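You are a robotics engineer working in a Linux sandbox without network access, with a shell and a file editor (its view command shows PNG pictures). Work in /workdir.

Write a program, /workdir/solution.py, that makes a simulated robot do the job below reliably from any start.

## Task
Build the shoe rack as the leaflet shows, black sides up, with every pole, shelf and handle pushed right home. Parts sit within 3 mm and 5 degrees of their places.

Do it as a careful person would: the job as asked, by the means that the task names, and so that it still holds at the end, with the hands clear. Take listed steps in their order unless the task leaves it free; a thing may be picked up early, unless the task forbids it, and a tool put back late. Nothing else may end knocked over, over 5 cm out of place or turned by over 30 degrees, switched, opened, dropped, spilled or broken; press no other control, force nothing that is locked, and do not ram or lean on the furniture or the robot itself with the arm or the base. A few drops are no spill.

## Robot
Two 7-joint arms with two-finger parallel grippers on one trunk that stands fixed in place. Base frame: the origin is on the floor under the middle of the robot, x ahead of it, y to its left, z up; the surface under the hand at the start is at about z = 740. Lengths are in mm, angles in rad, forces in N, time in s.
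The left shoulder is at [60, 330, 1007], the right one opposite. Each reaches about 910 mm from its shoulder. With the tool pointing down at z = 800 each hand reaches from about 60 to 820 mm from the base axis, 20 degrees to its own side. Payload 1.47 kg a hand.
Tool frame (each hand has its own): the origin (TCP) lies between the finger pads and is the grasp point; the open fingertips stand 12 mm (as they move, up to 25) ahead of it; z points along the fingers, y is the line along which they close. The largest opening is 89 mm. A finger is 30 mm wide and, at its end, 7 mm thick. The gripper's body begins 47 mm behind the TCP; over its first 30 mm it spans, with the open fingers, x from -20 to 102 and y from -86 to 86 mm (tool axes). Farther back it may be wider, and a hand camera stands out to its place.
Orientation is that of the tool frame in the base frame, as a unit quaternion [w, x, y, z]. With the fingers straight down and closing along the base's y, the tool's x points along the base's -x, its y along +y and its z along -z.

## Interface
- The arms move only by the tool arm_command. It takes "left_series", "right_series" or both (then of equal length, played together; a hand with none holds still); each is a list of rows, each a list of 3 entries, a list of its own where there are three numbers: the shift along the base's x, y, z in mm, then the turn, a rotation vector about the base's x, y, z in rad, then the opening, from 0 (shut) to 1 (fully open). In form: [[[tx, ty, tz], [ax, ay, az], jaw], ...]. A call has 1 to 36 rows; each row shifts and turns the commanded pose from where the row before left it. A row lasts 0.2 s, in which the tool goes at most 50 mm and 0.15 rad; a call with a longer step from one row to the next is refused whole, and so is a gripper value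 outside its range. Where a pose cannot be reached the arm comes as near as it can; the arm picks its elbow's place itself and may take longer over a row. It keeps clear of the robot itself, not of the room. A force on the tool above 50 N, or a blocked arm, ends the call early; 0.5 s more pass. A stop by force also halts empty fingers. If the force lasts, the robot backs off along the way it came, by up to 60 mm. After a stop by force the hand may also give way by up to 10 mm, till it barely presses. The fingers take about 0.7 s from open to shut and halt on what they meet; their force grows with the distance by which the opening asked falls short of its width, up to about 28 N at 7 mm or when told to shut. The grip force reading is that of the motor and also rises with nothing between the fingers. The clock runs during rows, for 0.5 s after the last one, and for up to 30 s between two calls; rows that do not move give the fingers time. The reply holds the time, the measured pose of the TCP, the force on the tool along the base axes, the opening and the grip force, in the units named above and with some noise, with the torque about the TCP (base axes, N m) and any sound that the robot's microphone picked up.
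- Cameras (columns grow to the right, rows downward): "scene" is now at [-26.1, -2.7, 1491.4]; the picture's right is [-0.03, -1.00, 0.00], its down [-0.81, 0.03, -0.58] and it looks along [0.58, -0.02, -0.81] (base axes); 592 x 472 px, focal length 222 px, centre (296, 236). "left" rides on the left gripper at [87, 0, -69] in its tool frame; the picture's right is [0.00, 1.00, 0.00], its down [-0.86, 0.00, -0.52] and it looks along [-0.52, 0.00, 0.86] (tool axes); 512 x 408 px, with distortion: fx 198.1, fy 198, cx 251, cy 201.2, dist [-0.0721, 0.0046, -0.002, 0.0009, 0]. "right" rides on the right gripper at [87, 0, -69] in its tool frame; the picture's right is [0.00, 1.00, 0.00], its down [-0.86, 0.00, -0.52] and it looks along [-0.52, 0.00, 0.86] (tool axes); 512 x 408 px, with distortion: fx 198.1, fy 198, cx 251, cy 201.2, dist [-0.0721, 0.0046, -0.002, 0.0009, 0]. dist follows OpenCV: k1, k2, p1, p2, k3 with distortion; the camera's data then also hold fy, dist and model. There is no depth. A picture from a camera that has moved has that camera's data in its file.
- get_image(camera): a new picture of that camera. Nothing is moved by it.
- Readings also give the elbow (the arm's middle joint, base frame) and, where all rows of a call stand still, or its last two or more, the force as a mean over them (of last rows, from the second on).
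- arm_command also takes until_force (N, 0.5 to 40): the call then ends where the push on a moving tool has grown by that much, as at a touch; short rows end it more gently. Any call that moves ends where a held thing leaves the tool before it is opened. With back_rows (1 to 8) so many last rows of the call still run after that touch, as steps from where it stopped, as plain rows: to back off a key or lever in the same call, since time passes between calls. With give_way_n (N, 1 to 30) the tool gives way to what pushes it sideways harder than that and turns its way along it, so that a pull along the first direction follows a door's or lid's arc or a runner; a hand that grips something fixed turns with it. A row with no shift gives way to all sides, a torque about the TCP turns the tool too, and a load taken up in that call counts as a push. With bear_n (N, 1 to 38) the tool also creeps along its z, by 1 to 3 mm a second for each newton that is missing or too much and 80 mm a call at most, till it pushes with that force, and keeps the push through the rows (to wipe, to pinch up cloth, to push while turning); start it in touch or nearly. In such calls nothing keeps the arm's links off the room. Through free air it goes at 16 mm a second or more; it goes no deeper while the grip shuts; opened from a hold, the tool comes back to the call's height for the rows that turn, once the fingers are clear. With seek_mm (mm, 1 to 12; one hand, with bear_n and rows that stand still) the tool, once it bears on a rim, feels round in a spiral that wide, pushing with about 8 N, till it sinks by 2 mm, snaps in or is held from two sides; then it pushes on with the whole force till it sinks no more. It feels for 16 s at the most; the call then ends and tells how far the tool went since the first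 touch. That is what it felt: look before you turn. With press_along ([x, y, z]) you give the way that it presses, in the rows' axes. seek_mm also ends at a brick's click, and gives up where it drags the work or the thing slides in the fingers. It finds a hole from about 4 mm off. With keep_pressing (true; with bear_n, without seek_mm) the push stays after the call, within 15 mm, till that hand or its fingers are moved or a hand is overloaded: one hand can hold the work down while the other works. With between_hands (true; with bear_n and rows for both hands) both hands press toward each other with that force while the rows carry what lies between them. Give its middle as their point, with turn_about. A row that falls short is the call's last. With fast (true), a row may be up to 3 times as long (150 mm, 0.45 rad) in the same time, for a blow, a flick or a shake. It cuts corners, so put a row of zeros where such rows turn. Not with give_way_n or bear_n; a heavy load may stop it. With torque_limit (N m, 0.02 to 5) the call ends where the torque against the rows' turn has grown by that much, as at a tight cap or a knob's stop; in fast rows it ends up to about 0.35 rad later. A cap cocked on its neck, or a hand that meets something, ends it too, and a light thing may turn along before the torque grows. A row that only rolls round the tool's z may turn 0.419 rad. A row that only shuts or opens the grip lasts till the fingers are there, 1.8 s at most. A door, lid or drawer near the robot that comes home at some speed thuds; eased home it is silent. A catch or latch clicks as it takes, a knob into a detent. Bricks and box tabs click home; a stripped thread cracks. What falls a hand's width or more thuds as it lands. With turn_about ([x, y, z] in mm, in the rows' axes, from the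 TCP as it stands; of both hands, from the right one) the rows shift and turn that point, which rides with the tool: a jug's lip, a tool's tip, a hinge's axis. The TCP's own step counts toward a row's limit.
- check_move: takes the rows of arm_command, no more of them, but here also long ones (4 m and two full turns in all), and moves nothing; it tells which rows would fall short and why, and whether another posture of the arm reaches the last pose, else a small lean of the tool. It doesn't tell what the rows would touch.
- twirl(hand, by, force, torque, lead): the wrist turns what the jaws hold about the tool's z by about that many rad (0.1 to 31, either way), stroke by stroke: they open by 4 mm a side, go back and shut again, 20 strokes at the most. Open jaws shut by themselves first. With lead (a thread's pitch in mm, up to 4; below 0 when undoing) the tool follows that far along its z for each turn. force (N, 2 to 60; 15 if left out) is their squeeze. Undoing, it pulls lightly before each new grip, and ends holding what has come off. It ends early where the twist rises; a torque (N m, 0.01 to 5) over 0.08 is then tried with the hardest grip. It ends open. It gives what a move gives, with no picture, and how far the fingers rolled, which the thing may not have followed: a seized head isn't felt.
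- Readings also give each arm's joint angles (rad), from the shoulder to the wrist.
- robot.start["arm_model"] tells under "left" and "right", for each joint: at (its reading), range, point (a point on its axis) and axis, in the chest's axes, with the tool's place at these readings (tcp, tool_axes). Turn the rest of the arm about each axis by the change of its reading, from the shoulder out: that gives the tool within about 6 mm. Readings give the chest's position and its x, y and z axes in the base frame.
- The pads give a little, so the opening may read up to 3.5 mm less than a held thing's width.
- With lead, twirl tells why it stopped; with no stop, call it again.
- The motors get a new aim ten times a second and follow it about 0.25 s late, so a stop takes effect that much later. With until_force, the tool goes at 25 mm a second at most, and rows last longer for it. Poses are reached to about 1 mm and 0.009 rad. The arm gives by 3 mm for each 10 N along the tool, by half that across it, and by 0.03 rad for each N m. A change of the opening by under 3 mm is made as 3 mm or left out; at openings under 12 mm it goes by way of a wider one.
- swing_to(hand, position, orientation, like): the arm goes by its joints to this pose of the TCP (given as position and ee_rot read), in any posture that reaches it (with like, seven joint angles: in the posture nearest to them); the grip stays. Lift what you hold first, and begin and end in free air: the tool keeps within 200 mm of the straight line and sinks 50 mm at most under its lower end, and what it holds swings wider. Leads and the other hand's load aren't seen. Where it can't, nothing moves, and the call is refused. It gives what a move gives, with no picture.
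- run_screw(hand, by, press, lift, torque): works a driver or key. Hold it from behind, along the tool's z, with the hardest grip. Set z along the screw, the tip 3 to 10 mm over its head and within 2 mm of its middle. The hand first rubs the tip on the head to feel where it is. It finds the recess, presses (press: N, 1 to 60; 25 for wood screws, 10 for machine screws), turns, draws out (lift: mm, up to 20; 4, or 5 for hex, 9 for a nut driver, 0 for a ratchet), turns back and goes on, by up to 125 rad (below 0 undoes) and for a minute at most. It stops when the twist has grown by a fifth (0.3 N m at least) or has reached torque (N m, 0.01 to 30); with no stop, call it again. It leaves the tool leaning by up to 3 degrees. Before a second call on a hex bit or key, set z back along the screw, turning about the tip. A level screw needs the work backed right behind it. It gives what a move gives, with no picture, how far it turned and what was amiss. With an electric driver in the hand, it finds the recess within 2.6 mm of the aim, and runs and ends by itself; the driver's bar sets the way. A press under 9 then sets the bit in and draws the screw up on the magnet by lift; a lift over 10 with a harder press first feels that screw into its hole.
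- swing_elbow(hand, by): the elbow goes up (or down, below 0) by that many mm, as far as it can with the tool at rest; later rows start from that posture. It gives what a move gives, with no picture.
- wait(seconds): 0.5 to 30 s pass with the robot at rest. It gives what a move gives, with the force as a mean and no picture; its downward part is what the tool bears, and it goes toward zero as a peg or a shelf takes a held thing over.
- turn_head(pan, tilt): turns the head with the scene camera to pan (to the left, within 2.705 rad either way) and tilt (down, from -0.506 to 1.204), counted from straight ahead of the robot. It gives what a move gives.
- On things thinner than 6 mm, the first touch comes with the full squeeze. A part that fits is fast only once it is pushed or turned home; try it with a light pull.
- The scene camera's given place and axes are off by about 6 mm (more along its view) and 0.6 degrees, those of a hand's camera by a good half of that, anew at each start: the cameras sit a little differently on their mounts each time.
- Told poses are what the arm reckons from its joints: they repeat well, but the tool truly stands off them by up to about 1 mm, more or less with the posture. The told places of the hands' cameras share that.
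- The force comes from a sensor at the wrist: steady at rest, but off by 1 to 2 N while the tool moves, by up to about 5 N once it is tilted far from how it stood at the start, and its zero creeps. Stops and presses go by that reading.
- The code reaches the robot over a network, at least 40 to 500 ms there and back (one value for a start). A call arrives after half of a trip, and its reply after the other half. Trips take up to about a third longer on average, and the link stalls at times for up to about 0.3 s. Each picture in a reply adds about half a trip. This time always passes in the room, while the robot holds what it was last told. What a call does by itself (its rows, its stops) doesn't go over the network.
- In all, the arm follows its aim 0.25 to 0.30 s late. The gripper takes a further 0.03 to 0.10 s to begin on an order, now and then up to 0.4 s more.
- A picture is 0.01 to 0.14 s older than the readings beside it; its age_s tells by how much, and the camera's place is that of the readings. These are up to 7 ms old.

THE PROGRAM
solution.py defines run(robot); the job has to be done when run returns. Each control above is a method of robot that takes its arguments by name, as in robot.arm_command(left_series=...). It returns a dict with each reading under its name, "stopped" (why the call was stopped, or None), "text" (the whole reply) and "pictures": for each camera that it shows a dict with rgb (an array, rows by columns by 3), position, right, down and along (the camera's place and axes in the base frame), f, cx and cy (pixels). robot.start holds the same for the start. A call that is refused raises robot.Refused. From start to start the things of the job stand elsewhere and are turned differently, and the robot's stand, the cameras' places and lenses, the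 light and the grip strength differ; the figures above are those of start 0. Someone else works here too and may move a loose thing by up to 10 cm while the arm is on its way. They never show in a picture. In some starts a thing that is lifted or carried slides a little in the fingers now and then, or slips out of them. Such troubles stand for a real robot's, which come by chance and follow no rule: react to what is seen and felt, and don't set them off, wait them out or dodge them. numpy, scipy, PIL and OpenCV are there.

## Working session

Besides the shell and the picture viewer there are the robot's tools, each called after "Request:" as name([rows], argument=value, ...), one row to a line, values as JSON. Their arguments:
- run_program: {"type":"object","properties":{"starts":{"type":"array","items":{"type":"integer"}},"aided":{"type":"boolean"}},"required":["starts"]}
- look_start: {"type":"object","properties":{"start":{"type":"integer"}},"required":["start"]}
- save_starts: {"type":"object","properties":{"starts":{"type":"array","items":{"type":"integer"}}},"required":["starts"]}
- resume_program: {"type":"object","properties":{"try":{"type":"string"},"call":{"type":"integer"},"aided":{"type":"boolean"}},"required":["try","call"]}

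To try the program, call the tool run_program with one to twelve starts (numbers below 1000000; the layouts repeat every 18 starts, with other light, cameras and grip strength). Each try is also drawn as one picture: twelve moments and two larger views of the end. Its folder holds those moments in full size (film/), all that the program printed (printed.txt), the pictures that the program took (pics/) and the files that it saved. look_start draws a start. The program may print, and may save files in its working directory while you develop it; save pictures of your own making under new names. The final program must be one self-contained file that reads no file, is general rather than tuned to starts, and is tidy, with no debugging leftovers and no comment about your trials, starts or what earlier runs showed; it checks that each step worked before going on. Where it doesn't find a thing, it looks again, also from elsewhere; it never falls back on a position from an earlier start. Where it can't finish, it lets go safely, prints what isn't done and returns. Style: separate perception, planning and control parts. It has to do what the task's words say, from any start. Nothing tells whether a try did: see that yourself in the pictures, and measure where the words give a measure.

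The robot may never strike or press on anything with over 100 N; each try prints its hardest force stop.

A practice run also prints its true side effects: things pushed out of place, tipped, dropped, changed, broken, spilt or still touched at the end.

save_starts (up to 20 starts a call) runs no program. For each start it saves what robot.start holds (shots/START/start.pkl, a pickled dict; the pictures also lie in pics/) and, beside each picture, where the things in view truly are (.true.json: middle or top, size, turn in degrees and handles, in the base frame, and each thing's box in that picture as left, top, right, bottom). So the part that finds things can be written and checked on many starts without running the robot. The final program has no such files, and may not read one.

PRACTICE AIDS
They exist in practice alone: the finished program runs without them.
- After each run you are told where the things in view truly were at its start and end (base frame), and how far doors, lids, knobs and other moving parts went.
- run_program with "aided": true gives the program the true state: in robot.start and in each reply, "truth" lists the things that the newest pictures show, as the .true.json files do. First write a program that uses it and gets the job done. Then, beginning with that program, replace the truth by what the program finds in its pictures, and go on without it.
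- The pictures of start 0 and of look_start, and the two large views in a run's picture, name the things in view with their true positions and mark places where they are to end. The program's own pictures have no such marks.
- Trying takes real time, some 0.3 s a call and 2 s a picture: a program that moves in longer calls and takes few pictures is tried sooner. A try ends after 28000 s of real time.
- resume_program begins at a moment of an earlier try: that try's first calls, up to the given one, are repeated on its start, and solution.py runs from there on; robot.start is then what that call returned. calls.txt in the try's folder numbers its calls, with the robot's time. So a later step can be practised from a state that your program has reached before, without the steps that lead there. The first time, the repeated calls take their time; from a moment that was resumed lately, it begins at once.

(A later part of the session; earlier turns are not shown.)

Request:
run_program(starts=[161,162,163,164,165,166,167,168,169,170,171,172], aided=false)

```text
start 161: the program ran to its end; ended at 1335 s after 777 calls; force stops 0; side effects: none; picture: runs/072_start161/film.png
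truly, at the start (base frame, mm): cloth shelf middle [530.0, -120.0, 763.0], turned -90.0 degrees; cloth shelf middle [529.0, 360.0, 763.0], turned 1.0 degrees; cloth shelf middle [632.0, -586.0, 763.0], turned -1.0 degrees; steel pole middle [686.0, 28.0, 825.0], turned -79.0 degrees; steel pole middle [699.0, -21.0, 825.0], turned -79.0 degrees; steel pole middle [705.0, -68.0, 825.0], turned -79.0 degrees; steel pole middle [715.0, -118.0, 825.0], turned -79.0 degrees; sleeved panel middle [569.0, 153.0, 812.0], turned -94.0 degrees; sleeved panel middle [624.0, -386.0, 812.0], turned -92.0 degrees; steel pole middle [725.0, -167.0, 825.0], turned -79.0 degrees; steel pole middle [737.0, -214.0, 825.0], turned -79.0 degrees; steel pole middle [749.0, -266.0, 825.0], turned -79.0 degrees; steel pole middle [758.0, -313.0, 825.0], turned -79.0 degrees; sleeved panel middle [572.0, 203.0, 812.0], turned -94.0 degrees; sleeved panel middle [622.0, -436.0, 812.0], turned -92.0 degrees; rack handle middle [337.0, 23.0, 748.0], turned 9.0 degrees
truly, at the end (base frame, mm): cloth shelf middle [532.0, -121.0, 763.0], turned -90.0 degrees; cloth shelf middle [532.0, -121.0, 934.0], turned -90.0 degrees; cloth shelf middle [532.0, -121.0, 1105.0], turned 90.0 degrees; sleeved panel middle [534.0, 81.0, 846.0], turned -91.0 degrees; sleeved panel middle [531.0, -324.0, 846.0], turned -90.0 degrees; steel pole middle [429.0, -323.0, 1019.0], turned -68.0 degrees; sleeved panel middle [533.0, 81.0, 1017.0], turned -90.0 degrees; sleeved panel middle [530.0, -324.0, 1017.0], turned -90.0 degrees; rack handle middle [533.0, 82.0, 1152.0], turned 90.0 degrees; rack handle middle [530.0, -323.0, 1151.0], turned -90.0 degrees
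The shoe rack is built.

start 162: the program ran to its end; ended at 1158 s after 775 calls; force stops 0; side effects: none; picture: runs/072_start162/film.png
truly, at the start (base frame, mm): cloth shelf middle [461.0, -37.0, 763.0], turned -90.0 degrees; cloth shelf middle [470.0, 460.0, 763.0], turned 0.0 degrees; cloth shelf middle [473.0, -503.0, 763.0], turned -1.0 degrees; steel pole middle [667.0, 102.0, 825.0], turned -86.0 degrees; steel pole middle [674.0, 52.0, 825.0], turned -86.0 degrees; steel pole middle [675.0, 4.0, 825.0], turned -86.0 degrees; steel pole middle [679.0, -46.0, 825.0], turned -86.0 degrees; sleeved panel middle [525.0, 258.0, 812.0], turned -88.0 degrees; sleeved panel middle [470.0, -299.0, 812.0], turned -90.0 degrees; steel pole middle [683.0, -96.0, 825.0], turned -86.0 degrees; steel pole middle [689.0, -144.0, 825.0], turned -86.0 degrees; steel pole middle [694.0, -198.0, 825.0], turned -86.0 degrees; steel pole middle [698.0, -245.0, 825.0], turned -86.0 degrees; sleeved panel middle [524.0, 308.0, 812.0], turned -88.0 degrees; sleeved panel middle [470.0, -349.0, 812.0], turned -90.0 degrees; rack handle middle [279.0, 129.0, 748.0], turned -1.0 degrees
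truly, at the end (base frame, mm): cloth shelf middle [462.0, -41.0, 763.0], turned -91.0 degrees; cloth shelf middle [461.0, -41.0, 934.0], turned -91.0 degrees; cloth shelf middle [461.0, -41.0, 1105.0], turned 89.0 degrees; sleeved panel middle [464.0, 161.0, 846.0], turned -91.0 degrees; sleeved panel middle [458.0, -244.0, 846.0], turned -91.0 degrees; steel pole middle [357.0, -242.0, 1019.0], turned -157.0 degrees; sleeved panel middle [463.0, 161.0, 1017.0], turned -91.0 degrees; sleeved panel middle [459.0, -243.0, 1017.0], turned -90.0 degrees; rack handle middle [464.0, 162.0, 1152.0], turned 89.0 degrees; rack handle middle [458.0, -243.0, 1151.0], turned -91.0 degrees
shelf 2: the part slipped out of the left hand
The shoe rack is built.

start 163: the program ran to its end; ended at 1245 s after 797 calls; force stops 0; side effects: none; picture: runs/072_start163/film.png
truly, at the start (base frame, mm): cloth shelf middle [529.0, -8.0, 763.0], turned -88.0 degrees; cloth shelf middle [494.0, 447.0, 763.0], turned 0.0 degrees; cloth shelf middle [534.0, -512.0, 763.0], turned 0.0 degrees; steel pole middle [695.0, 181.0, 825.0], turned -92.0 degrees; steel pole middle [696.0, 131.0, 825.0], turned -92.0 degrees; steel pole middle [692.0, 83.0, 825.0], turned -92.0 degrees; steel pole middle [690.0, 33.0, 825.0], turned -92.0 degrees; sleeved panel middle [543.0, 250.0, 812.0], turned -90.0 degrees; sleeved panel middle [654.0, -283.0, 812.0], turned -83.0 degrees; steel pole middle [689.0, -17.0, 825.0], turned -92.0 degrees; steel pole middle [690.0, -65.0, 825.0], turned -92.0 degrees; steel pole middle [689.0, -119.0, 825.0], turned -92.0 degrees; steel pole middle [687.0, -167.0, 825.0], turned -92.0 degrees; sleeved panel middle [543.0, 300.0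, 812.0], turned -90.0 degrees; sleeved panel middle [660.0, -333.0, 812.0], turned -83.0 degrees; rack handle middle [346.0, 129.0, 748.0], turned 3.0 degrees
truly, at the end (base frame, mm): cloth shelf middle [532.0, -7.0, 763.0], turned -88.0 degrees; cloth shelf middle [532.0, -7.0, 934.0], turned -88.0 degrees; cloth shelf middle [531.0, -7.0, 1105.0], turned 92.0 degrees; sleeved panel middle [527.0, 195.0, 846.0], turned -88.0 degrees; sleeved panel middle [538.0, -210.0, 846.0], turned -88.0 degrees; steel pole middle [639.0, -207.0, 848.0], turned -152.0 degrees; steel pole middle [436.0, -212.0, 1019.0], turned -79.0 degrees; sleeved panel middle [525.0, 196.0, 1017.0], turned -88.0 degrees; sleeved panel middle [538.0, -209.0, 1017.0], turned -88.0 degrees; rack handle middle [526.0, 195.0, 1152.0], turned 92.0 degrees; rack handle middle [537.0, -209.0, 1151.0], turned -88.0 degrees
The shoe rack is built.

start 164: the program ran to its end; ended at 1332 s after 766 calls; force stops 0; side effects: none; picture: runs/072_start164/film.png
truly, at the start (base frame, mm): cloth shelf middle [501.0, -74.0, 763.0], turned -92.0 degrees; cloth shelf middle [471.0, 409.0, 763.0], turned 0.0 degrees; cloth shelf middle [472.0, -548.0, 763.0], turned 3.0 degrees; steel pole middle [663.0, 73.0, 825.0], turned -91.0 degrees; steel pole middle [665.0, 22.0, 825.0], turned -91.0 degrees; steel pole middle [662.0, -25.0, 825.0], turned -91.0 degrees; steel pole middle [661.0, -76.0, 825.0], turned -91.0 degrees; sleeved panel middle [476.0, 186.0, 812.0], turned -94.0 degrees; sleeved panel middle [494.0, -333.0, 812.0], turned -92.0 degrees; steel pole middle [660.0, -126.0, 825.0], turned -91.0 degrees; steel pole middle [662.0, -174.0, 825.0], turned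 -91.0 degrees; steel pole middle [663.0, -228.0, 825.0], turned -91.0 degrees; steel pole middle [662.0, -276.0, 825.0], turned -91.0 degrees; sleeved panel middle [480.0, 236.0, 812.0], turned -94.0 degrees; sleeved panel middle [492.0, -383.0, 812.0], turned -92.0 degrees; rack handle middle [293.0, 71.0, 748.0], turned 0.0 degrees
truly, at the end (base frame, mm): cloth shelf middle [503.0, -74.0, 763.0], turned -92.0 degrees; cloth shelf middle [502.0, -74.0, 934.0], turned -92.0 degrees; cloth shelf middle [502.0, -74.0, 1105.0], turned 88.0 degrees; sleeved panel middle [510.0, 129.0, 846.0], turned -92.0 degrees; sleeved panel middle [496.0, -276.0, 846.0], turned -92.0 degrees; sleeved panel middle [508.0, 130.0, 1017.0], turned -92.0 degrees; sleeved panel middle [496.0, -275.0, 1017.0], turned -92.0 degrees; rack handle middle [509.0, 129.0, 1152.0], turned 88.0 degrees; rack handle middle [495.0, -276.0, 1151.0], turned -92.0 degrees
The shoe rack is built.

start 165: the program ran to its end; ended at 1396 s after 751 calls; force stops 0; side effects: none; picture: runs/072_start165/film.png
truly, at the start (base frame, mm): cloth shelf middle [482.0, 37.0, 763.0], turned -92.0 degrees; cloth shelf middle [468.0, 514.0, 763.0], turned 1.0 degrees; cloth shelf middle [504.0, -453.0, 763.0], turned -1.0 degrees; steel pole middle [689.0, 180.0, 825.0], turned -94.0 degrees; steel pole middle [688.0, 130.0, 825.0], turned -94.0 degrees; steel pole middle [682.0, 83.0, 825.0], turned -94.0 degrees; steel pole middle [679.0, 32.0, 825.0], turned -94.0 degrees; sleeved panel middle [549.0, 298.0, 812.0], turned -92.0 degrees; sleeved panel middle [533.0, -240.0, 812.0], turned -88.0 degrees; steel pole middle [675.0, -18.0, 825.0], turned -94.0 degrees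; steel pole middle [675.0, -66.0, 825.0], turned -94.0 degrees; steel pole middle [672.0, -120.0, 825.0], turned -94.0 degrees; steel pole middle [669.0, -167.0, 825.0], turned -94.0 degrees; sleeved panel middle [550.0, 348.0, 812.0], turned -92.0 degrees; sleeved panel middle [534.0, -290.0, 812.0], turned -88.0 degrees; rack handle middle [281.0, 183.0, 748.0], turned 6.0 degrees
truly, at the end (base frame, mm): cloth shelf middle [481.0, 38.0, 763.0], turned -92.0 degrees; cloth shelf middle [481.0, 38.0, 934.0], turned -92.0 degrees; cloth shelf middle [481.0, 38.0, 1105.0], turned 88.0 degrees; sleeved panel middle [489.0, 240.0, 846.0], turned -92.0 degrees; sleeved panel middle [474.0, -164.0, 846.0], turned -92.0 degrees; steel pole middle [372.0, -161.0, 1019.0], turned -115.0 degrees; sleeved panel middle [489.0, 241.0, 1017.0], turned -92.0 degrees; sleeved panel middle [474.0, -164.0, 1017.0], turned -92.0 degrees; rack handle middle [488.0, 240.0, 1152.0], turned 88.0 degrees; rack handle middle [473.0, -164.0, 1151.0], turned -92.0 degrees
The shoe rack is built.

start 166: the program ran to its end; ended at 1141 s after 758 calls; force stops 0; side effects: none; picture: runs/072_start166/film.png
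truly, at the start (base frame, mm): cloth shelf middle [484.0, -45.0, 763.0], turned -90.0 degrees; cloth shelf middle [479.0, 466.0, 763.0], turned 1.0 degrees; cloth shelf middle [490.0, -511.0, 763.0], turned 0.0 degrees; steel pole middle [683.0, 124.0, 825.0], turned -93.0 degrees; steel pole middle [683.0, 73.0, 825.0], turned -92.0 degrees; steel pole middle [678.0, 26.0, 825.0], turned -92.0 degrees; steel pole middle [676.0, -25.0, 825.0], turned -92.0 degrees; sleeved panel middle [494.0, 240.0, 812.0], turned -98.0 degrees; sleeved panel middle [458.0, -301.0, 812.0], turned -91.0 degrees; steel pole middle [674.0, -75.0, 825.0], turned -92.0 degrees; steel pole middle [675.0, -123.0, 825.0], turned -92.0 degrees; steel pole middle [674.0, -177.0, 825.0], turned -93.0 degrees; steel pole middle [672.0, -225.0, 825.0], turned -92.0 degrees; sleeved panel middle [501.0, 290.0, 812.0], turned -98.0 degrees; sleeved panel middle [457.0, -351.0, 812.0], turned -91.0 degrees; rack handle middle [294.0, 97.0, 748.0], turned -4.0 degrees
truly, at the end (base frame, mm): cloth shelf middle [484.0, -48.0, 763.0], turned -90.0 degrees; cloth shelf middle [484.0, -48.0, 934.0], turned -90.0 degrees; cloth shelf middle [484.0, -48.0, 1105.0], turned 90.0 degrees; sleeved panel middle [484.0, 154.0, 846.0], turned -90.0 degrees; sleeved panel middle [485.0, -251.0, 846.0], turned -90.0 degrees; steel pole middle [383.0, -251.0, 1019.0], turned -124.0 degrees; sleeved panel middle [483.0, 155.0, 1017.0], turned -90.0 degrees; sleeved panel middle [485.0, -251.0, 1017.0], turned -90.0 degrees; rack handle middle [483.0, 154.0, 1152.0], turned 90.0 degrees; rack handle middle [485.0, -251.0, 1151.0], turned -90.0 degrees
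The shoe rack is built.

start 167: the program ran to its end; ended at 1236 s after 750 calls; force stops 0; side effects: none; picture: runs/072_start167/film.png
truly, at the start (base frame, mm): cloth shelf middle [486.0, -18.0, 763.0], turned -89.0 degrees; cloth shelf middle [475.0, 455.0, 763.0], turned 0.0 degrees; cloth shelf middle [662.0, -508.0, 763.0], turned -179.0 degrees; steel pole middle [648.0, 176.0, 825.0], turned -90.0 degrees; steel pole middle [650.0, 125.0, 825.0], turned -90.0 degrees; steel pole middle [648.0, 78.0, 825.0], turned -90.0 degrees; steel pole middle [648.0, 27.0, 825.0], turned -90.0 degrees; sleeved panel middle [562.0, 248.0, 812.0], turned -97.0 degrees; sleeved panel middle [480.0, -287.0, 812.0], turned -85.0 degrees; steel pole middle [648.0, -23.0, 825.0], turned -90.0 degrees; steel pole middle [650.0, -71.0, 825.0], turned -90.0 degrees; steel pole middle [651.0, -125.0, 825.0], turned -90.0 degrees; steel pole middle [651.0, -173.0, 825.0], turned -90.0 degrees; sleeved panel middle [568.0, 298.0, 812.0], turned -97.0 degrees; sleeved panel middle [485.0, -336.0, 812.0], turned -85.0 degrees; rack handle middle [301.0, 123.0, 748.0], turned 3.0 degrees
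truly, at the end (base frame, mm): cloth shelf middle [487.0, -22.0, 763.0], turned -89.0 degrees; cloth shelf middle [487.0, -22.0, 934.0], turned -89.0 degrees; cloth shelf middle [487.0, -22.0, 1105.0], turned -89.0 degrees; sleeved panel middle [485.0, 180.0, 846.0], turned -89.0 degrees; sleeved panel middle [490.0, -225.0, 846.0], turned -89.0 degrees; steel pole middle [388.0, -225.0, 1019.0], turned -92.0 degrees; sleeved panel middle [485.0, 181.0, 1017.0], turned -89.0 degrees; sleeved panel middle [489.0, -223.0, 1017.0], turned -89.0 degrees; rack handle middle [484.0, 181.0, 1152.0], turned 91.0 degrees; rack handle middle [489.0, -224.0, 1151.0], turned -89.0 degrees
The shoe rack is built.

start 168: the program ran to its end; ended at 1210 s after 774 calls; force stops 0; side effects: none; picture: runs/072_start168/film.png
truly, at the start (base frame, mm): cloth shelf middle [480.0, -13.0, 763.0], turned -92.0 degrees; cloth shelf middle [468.0, 462.0, 763.0], turned -2.0 degrees; cloth shelf middle [446.0, -478.0, 763.0], turned 1.0 degrees; steel pole middle [699.0, 145.0, 825.0], turned -92.0 degrees; steel pole middle [700.0, 95.0, 825.0], turned -92.0 degrees; steel pole middle [697.0, 48.0, 825.0], turned -92.0 degrees; steel pole middle [695.0, -3.0, 825.0], turned -92.0 degrees; sleeved panel middle [519.0, 245.0, 812.0], turned -86.0 degrees; sleeved panel middle [505.0, -272.0, 812.0], turned -86.0 degrees; steel pole middle [694.0, -53.0, 825.0], turned -92.0 degrees; steel pole middle [695.0, -101.0, 825.0], turned -92.0 degrees; steel pole middle [695.0, -155.0, 825.0], turned -92.0 degrees; steel pole middle [693.0, -203.0, 825.0], turned -92.0 degrees; sleeved panel middle [516.0, 294.0, 812.0], turned -86.0 degrees; sleeved panel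 middle [509.0, -322.0, 812.0], turned -86.0 degrees; rack handle middle [297.0, 164.0, 748.0], turned 0.0 degrees
truly, at the end (base frame, mm): cloth shelf middle [483.0, -13.0, 763.0], turned -92.0 degrees; cloth shelf middle [483.0, -12.0, 934.0], turned -92.0 degrees; cloth shelf middle [482.0, -12.0, 1105.0], turned 88.0 degrees; sleeved panel middle [489.0, 189.0, 846.0], turned -92.0 degrees; sleeved panel middle [477.0, -215.0, 846.0], turned -92.0 degrees; sleeved panel middle [489.0, 190.0, 1017.0], turned -92.0 degrees; sleeved panel middle [477.0, -214.0, 1017.0], turned -92.0 degrees; rack handle middle [488.0, 190.0, 1152.0], turned 88.0 degrees; rack handle middle [476.0, -215.0, 1151.0], turned -92.0 degrees
The shoe rack is built.

start 169: the program ran to its end; ended at 1376 s after 767 calls; force stops 0; side effects: none; picture: runs/072_start169/film.png
truly, at the start (base frame, mm): cloth shelf middle [477.0, -14.0, 763.0], turned -93.0 degrees; cloth shelf middle [475.0, 455.0, 763.0], turned 0.0 degrees; cloth shelf middle [486.0, -493.0, 763.0], turned 0.0 degrees; steel pole middle [647.0, 117.0, 825.0], turned -71.0 degrees; steel pole middle [665.0, 70.0, 825.0], turned -71.0 degrees; steel pole middle [678.0, 25.0, 825.0], turned -71.0 degrees; steel pole middle [695.0, -23.0, 825.0], turned -71.0 degrees; sleeved panel middle [500.0, 247.0, 812.0], turned -85.0 degrees; sleeved panel middle [507.0, -289.0, 812.0], turned -85.0 degrees; steel pole middle [711.0, -70.0, 825.0], turned -71.0 degrees; steel pole middle [729.0, -115.0, 825.0], turned -71.0 degrees; steel pole middle [748.0, -166.0, 825.0], turned -71.0 degrees; steel pole middle [763.0, -211.0, 825.0], turned -71.0 degrees; sleeved panel middle [496.0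, 296.0, 812.0], turned -85.0 degrees; sleeved panel middle [512.0, -339.0, 812.0], turned -85.0 degrees; rack handle middle [267.0, 124.0, 748.0], turned 0.0 degrees
truly, at the end (base frame, mm): cloth shelf middle [480.0, -13.0, 763.0], turned -93.0 degrees; cloth shelf middle [480.0, -13.0, 934.0], turned -93.0 degrees; cloth shelf middle [479.0, -13.0, 1105.0], turned 87.0 degrees; sleeved panel middle [490.0, 189.0, 846.0], turned -93.0 degrees; sleeved panel middle [471.0, -215.0, 846.0], turned -93.0 degrees; sleeved panel middle [490.0, 189.0, 1017.0], turned -93.0 degrees; sleeved panel middle [470.0, -215.0, 1017.0], turned -92.0 degrees; rack handle middle [489.0, 189.0, 1152.0], turned 87.0 degrees; rack handle middle [470.0, -216.0, 1151.0], turned -93.0 degrees
right panel on shelf 1: the part slipped out of the right hand
left panel on shelf 2: the part slipped out of the left hand
The shoe rack is built.

start 170: the program ran to its end; ended at 1255 s after 759 calls; force stops 0; side effects: none; picture: runs/072_start170/film.png
truly, at the start (base frame, mm): cloth shelf middle [476.0, -22.0, 763.0], turned -90.0 degrees; cloth shelf middle [481.0, 455.0, 763.0], turned -178.0 degrees; cloth shelf middle [501.0, -504.0, 763.0], turned 2.0 degrees; steel pole middle [715.0, 141.0, 825.0], turned -98.0 degrees; steel pole middle [710.0, 90.0, 825.0], turned -98.0 degrees; steel pole middle [701.0, 44.0, 825.0], turned -98.0 degrees; steel pole middle [694.0, -7.0, 825.0], turned -98.0 degrees; sleeved panel middle [475.0, 251.0, 812.0], turned -92.0 degrees; sleeved panel middle [551.0, -276.0, 812.0], turned -89.0 degrees; steel pole middle [687.0, -56.0, 825.0], turned -98.0 degrees; steel pole middle [683.0, -104.0, 825.0],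 turned -98.0 degrees; steel pole middle [677.0, -158.0, 825.0], turned -98.0 degrees; steel pole middle [670.0, -205.0, 825.0], turned -98.0 degrees; sleeved panel middle [476.0, 301.0, 812.0], turned -92.0 degrees; sleeved panel middle [552.0, -326.0, 812.0], turned -89.0 degrees; rack handle middle [285.0, 97.0, 748.0], turned 3.0 degrees
truly, at the end (base frame, mm): cloth shelf middle [477.0, -27.0, 763.0], turned -89.0 degrees; cloth shelf middle [477.0, -27.0, 934.0], turned 91.0 degrees; cloth shelf middle [477.0, -27.0, 1105.0], turned 91.0 degrees; sleeved panel middle [475.0, 176.0, 846.0], turned -90.0 degrees; sleeved panel middle [479.0, -230.0, 846.0], turned -89.0 degrees; sleeved panel middle [475.0, 176.0, 1017.0], turned -89.0 degrees; sleeved panel middle [480.0, -228.0, 1017.0], turned -89.0 degrees; rack handle middle [475.0, 175.0, 1152.0], turned 91.0 degrees; rack handle middle [479.0, -229.0, 1151.0], turned -89.0 degrees
The shoe rack is built.

start 171: the program ran to its end; ended at 1158 s after 768 calls; force stops 0; side effects: none; picture: runs/072_start171/film.png
truly, at the start (base frame, mm): cloth shelf middle [480.0, -70.0, 763.0], turned -90.0 degrees; cloth shelf middle [475.0, 405.0, 763.0], turned 0.0 degrees; cloth shelf middle [462.0, -534.0, 763.0], turned 7.0 degrees; steel pole middle [665.0, 95.0, 825.0], turned -93.0 degrees; steel pole middle [665.0, 44.0, 825.0], turned -93.0 degrees; steel pole middle [660.0, -3.0, 825.0], turned -93.0 degrees; steel pole middle [657.0, -54.0, 825.0], turned -93.0 degrees; sleeved panel middle [555.0, 204.0, 812.0], turned -86.0 degrees; sleeved panel middle [552.0, -315.0, 812.0], turned -91.0 degrees; steel pole middle [655.0, -104.0, 825.0], turned -93.0 degrees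; steel pole middle [655.0, -152.0, 825.0], turned -93.0 degrees; steel pole middle [653.0, -206.0, 825.0], turned -93.0 degrees; steel pole middle [650.0, -254.0, 825.0], turned -93.0 degrees; sleeved panel middle [552.0, 254.0, 812.0], turned -86.0 degrees; sleeved panel middle [551.0, -365.0, 812.0], turned -91.0 degrees; rack handle middle [292.0, 93.0, 748.0], turned -6.0 degrees
truly, at the end (base frame, mm): cloth shelf middle [480.0, -69.0, 763.0], turned -90.0 degrees; cloth shelf middle [480.0, -69.0, 934.0], turned -90.0 degrees; cloth shelf middle [479.0, -69.0, 1105.0], turned 90.0 degrees; sleeved panel middle [481.0, 133.0, 846.0], turned -90.0 degrees; sleeved panel middle [480.0, -272.0, 846.0], turned -90.0 degrees; steel pole middle [377.0, -271.0, 1019.0], turned -125.0 degrees; sleeved panel middle [480.0, 135.0, 1017.0], turned -90.0 degrees; sleeved panel middle [479.0, -272.0, 1017.0], turned -90.0 degrees; rack handle middle [480.0, 133.0, 1152.0], turned 90.0 degrees; rack handle middle [479.0, -272.0, 1151.0], turned -90.0 degrees
The shoe rack is built.

start 172: the program ran to its end; ended at 1375 s after 770 calls; force stops 0; side effects: none; picture: runs/072_start172/film.png
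truly, at the start (base frame, mm): cloth shelf middle [480.0, -20.0, 763.0], turned -90.0 degrees; cloth shelf middle [446.0, 461.0, 763.0], turned -3.0 degrees; cloth shelf middle [549.0, -495.0, 763.0], turned 0.0 degrees; steel pole middle [695.0, 138.0, 825.0], turned -97.0 degrees; steel pole middle [691.0, 88.0, 825.0], turned -97.0 degrees; steel pole middle [683.0, 41.0, 825.0], turned -97.0 degrees; steel pole middle [677.0, -9.0, 825.0], turned -97.0 degrees; sleeved panel middle [524.0, 239.0, 812.0], turned -97.0 degrees; sleeved panel middle [523.0, -288.0, 812.0], turned -85.0 degrees; steel pole middle [671.0, -59.0, 825.0], turned -97.0 degrees; steel pole middle [668.0, -107.0, 825.0], turned -97.0 degrees; steel pole middle [663.0, -161.0, 825.0], turned -97.0 degrees; steel pole middle [657.0, -208.0, 825.0], turned -97.0 degrees; sleeved panel middle [530.0, 289.0, 812.0], turned -97.0 degrees; sleeved panel middle [527.0, -337.0, 812.0], turned -85.0 degrees; rack handle middle [299.0, 176.0, 748.0], turned -9.0 degrees
truly, at the end (base frame, mm): cloth shelf middle [483.0, -19.0, 763.0], turned -90.0 degrees; cloth shelf middle [483.0, -19.0, 934.0], turned -90.0 degrees; cloth shelf middle [482.0, -19.0, 1105.0], turned 90.0 degrees; sleeved panel middle [484.0, 183.0, 846.0], turned -90.0 degrees; sleeved panel middle [482.0, -222.0, 846.0], turned -90.0 degrees; steel pole middle [380.0, -221.0, 1019.0], turned -126.0 degrees; sleeved panel middle [483.0, 182.0, 1017.0], turned -90.0 degrees; sleeved panel middle [482.0, -222.0, 1017.0], turned -90.0 degrees; rack handle middle [484.0, 183.0, 1152.0], turned 90.0 degrees; rack handle middle [481.0, -222.0, 1151.0], turned -90.0 degrees
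The shoe rack is built.
```

View /workdir/runs/072_start162/film.png

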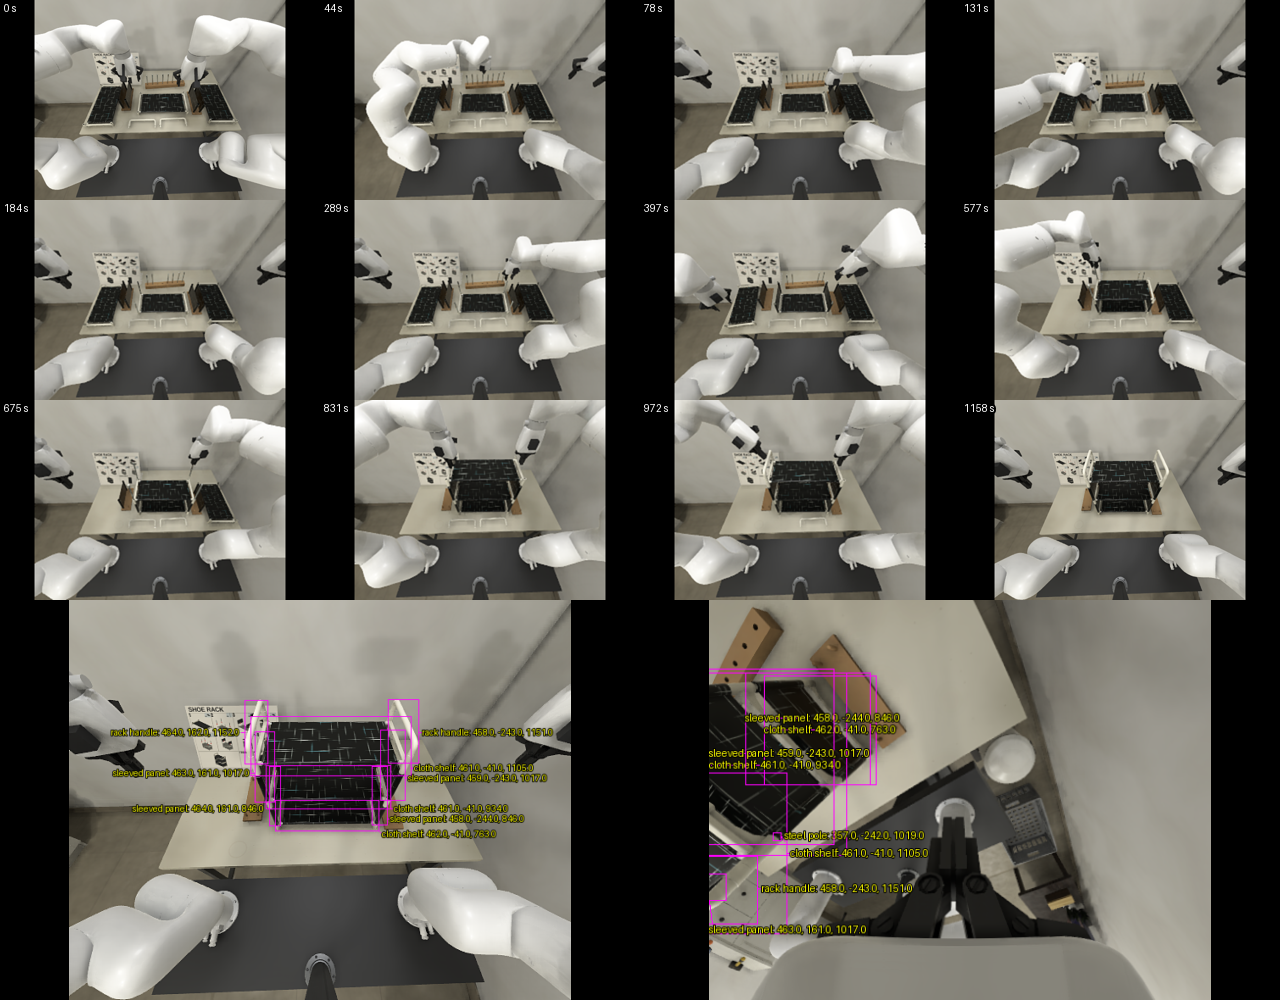

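View /workdir/runs/072_start169/film.png

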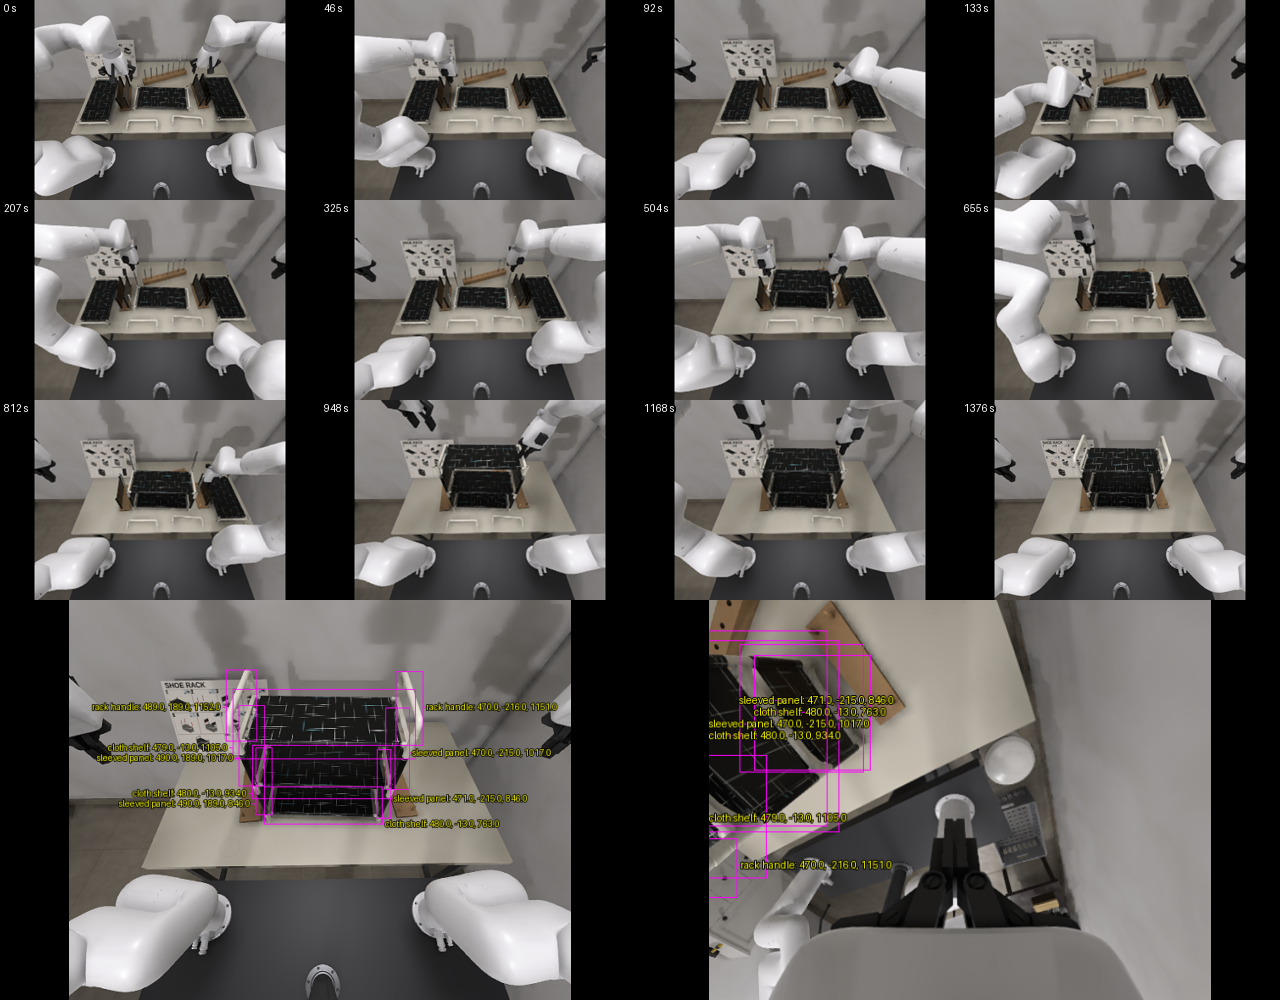

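```bash
cd /workdir && cp solution.py tmp/solution_fallback_072.py && ls runs/072_start169 runs/072_start169/film && cat runs/072_start169/printed.txt && sed -n 1,5p runs/072_start169/calls.txt | cut -c1-300
```

```text
runs/072_start169:
calls.txt
film
film.png
pics
printed.txt
solution.py

runs/072_start169/film:
00_0s.png
01_46s.png
02_92s.png
03_133s.png
04_207s.png
05_325s.png
06_504s.png
07_655s.png
08_812s.png
09_948s.png
10_1168s.png
11_1376s.png
right panel on shelf 1: the part slipped out of the right hand
left panel on shelf 2: the part slipped out of the left hand
The shoe rack is built.
1 4.0 s swing_to
2 8.2 s swing_to
3 8.6 s get_image
4 11.7 s arm_command
5 13.9 s arm_command
```

```bash
cd /workdir && python3 - <<'E'
from PIL import Image, ImageDraw
import glob
ims=[]
for s in range(161,173):
    f=sorted(glob.glob(f'runs/072_start{s}/film/11_*.png'))[0]
    im=Image.open(f).convert('RGB'); w,h=im.size
    im=im.crop((int(w*.18),int(h*.08),int(w*.82),int(h*.68))).resize((400,299))
    ImageDraw.Draw(im).text((4,4),str(s),fill=(255,0,0)); ims.append(im)
M=Image.new('RGB',(1600,897))
for i,im in enumerate(ims): M.paste(im,((i%4)*400,(i//4)*299))
M.save('tmp/end072.png')
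E
python3 - <<'E'
import numpy as np
# base xy,yaw ; shelves ; panels (x,y,z) ; handles
D={161:((532,-121,-90),[(532,-121),(532,-121)],[(534,81),(531,-324),(533,81),(530,-324),(533,82),(530,-323)]),
162:((462,-41,-91),[(461,-41),(461,-41)],[(464,161),(458,-244),(463,161),(459,-243),(464,162),(458,-243)]),
163:((532,-7,-88),[(532,-7),(531,-7)],[(527,195),(538,-210),(525,196),(538,-209),(526,195),(537,-209)]),
164:((503,-74,-92),[(502,-74),(502,-74)],[(510,129),(496,-276),(508,130),(496,-275),(509,129),(495,-276)]),
165:((481,38,-92),[(481,38),(481,38)],[(489,240),(474,-164),(489,241),(474,-164),(488,240),(473,-164)]),
166:((484,-48,-90),[(484,-48),(484,-48)],[(484,154),(485,-251),(483,155),(485,-251),(483,154),(485,-251)]),
167:((487,-22,-89),[(487,-22),(487,-22)],[(485,180),(490,-225),(485,181),(489,-223),(484,181),(489,-224)]),
168:((483,-13,-92),[(483,-12),(482,-12)],[(489,189),(477,-215),(489,190),(477,-214),(488,190),(476,-215)]),
169:((480,-13,-93),[(480,-13),(479,-13)],[(490,189),(471,-215),(490,189),(470,-215),(489,189),(470,-216)]),
170:((477,-27,-89),[(477,-27),(477,-27)],[(475,176),(479,-230),(475,176),(480,-228),(475,175),(479,-229)]),
171:((480,-69,-90),[(480,-69),(479,-69)],[(481,133),(480,-272),(480,135),(479,-272),(480,133),(479,-272)]),
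172:((483,-19,-90),[(483,-19),(482,-19)],[(484,183),(482,-222),(483,182),(482,-222),(484,183),(481,-222)])}
for s,(b,sh,p) in D.items():
    p=np.array(p,float); c=np.array(b[:2],float)
    d=(p[0::2]-p[1::2]).mean(0); d/=np.linalg.norm(d)
    nom=np.array([c+d*202.5,c-d*202.5]*3)
    print(s,'shelves',np.round(np.linalg.norm(np.array(sh)-c,axis=1),1),'panels,handles',np.round(np.linalg.norm(p-nom,axis=1),1))
E
```

```text
161 shelves [0. 0.] panels,handles [0.7 0.7 0.7 0.7 0.7 0.7]
162 shelves [1. 1.] panels,handles [0.8 1.4 1.7 0.6 0.8 1.4]
163 shelves [0. 1.] panels,handles [0.9 0.6 1.3 0.4 0.4 0.9]
164 shelves [1. 1.] panels,handles [0.7 0.5 2.3 1.4 0.9 1.4]
165 shelves [0. 0.] panels,handles [0.6 0.6 0.8 0.6 0.6 0.6]
166 shelves [0. 0.] panels,handles [1.  0.5 0.5 0.5 0.5 0.5]
167 shelves [0. 0.] panels,handles [0.6 0.8 0.6 1.5 0.8 0.6]
168 shelves [1.  1.4] panels,handles [0.4 0.4 0.6 1.4 1.2 1.1]
169 shelves [0. 1.] panels,handles [0.4 0.7 0.4 0.4 0.7 0.8]
170 shelves [0. 0.] panels,handles [0.5 0.5 0.5 1.7 0.5 0.5]
171 shelves [0. 1.] panels,handles [0.7 0.7 1.6 0.7 0.7 0.7]
172 shelves [0. 1.] panels,handles [0.5 0.5 1.8 0.5 0.5 1.1]
```

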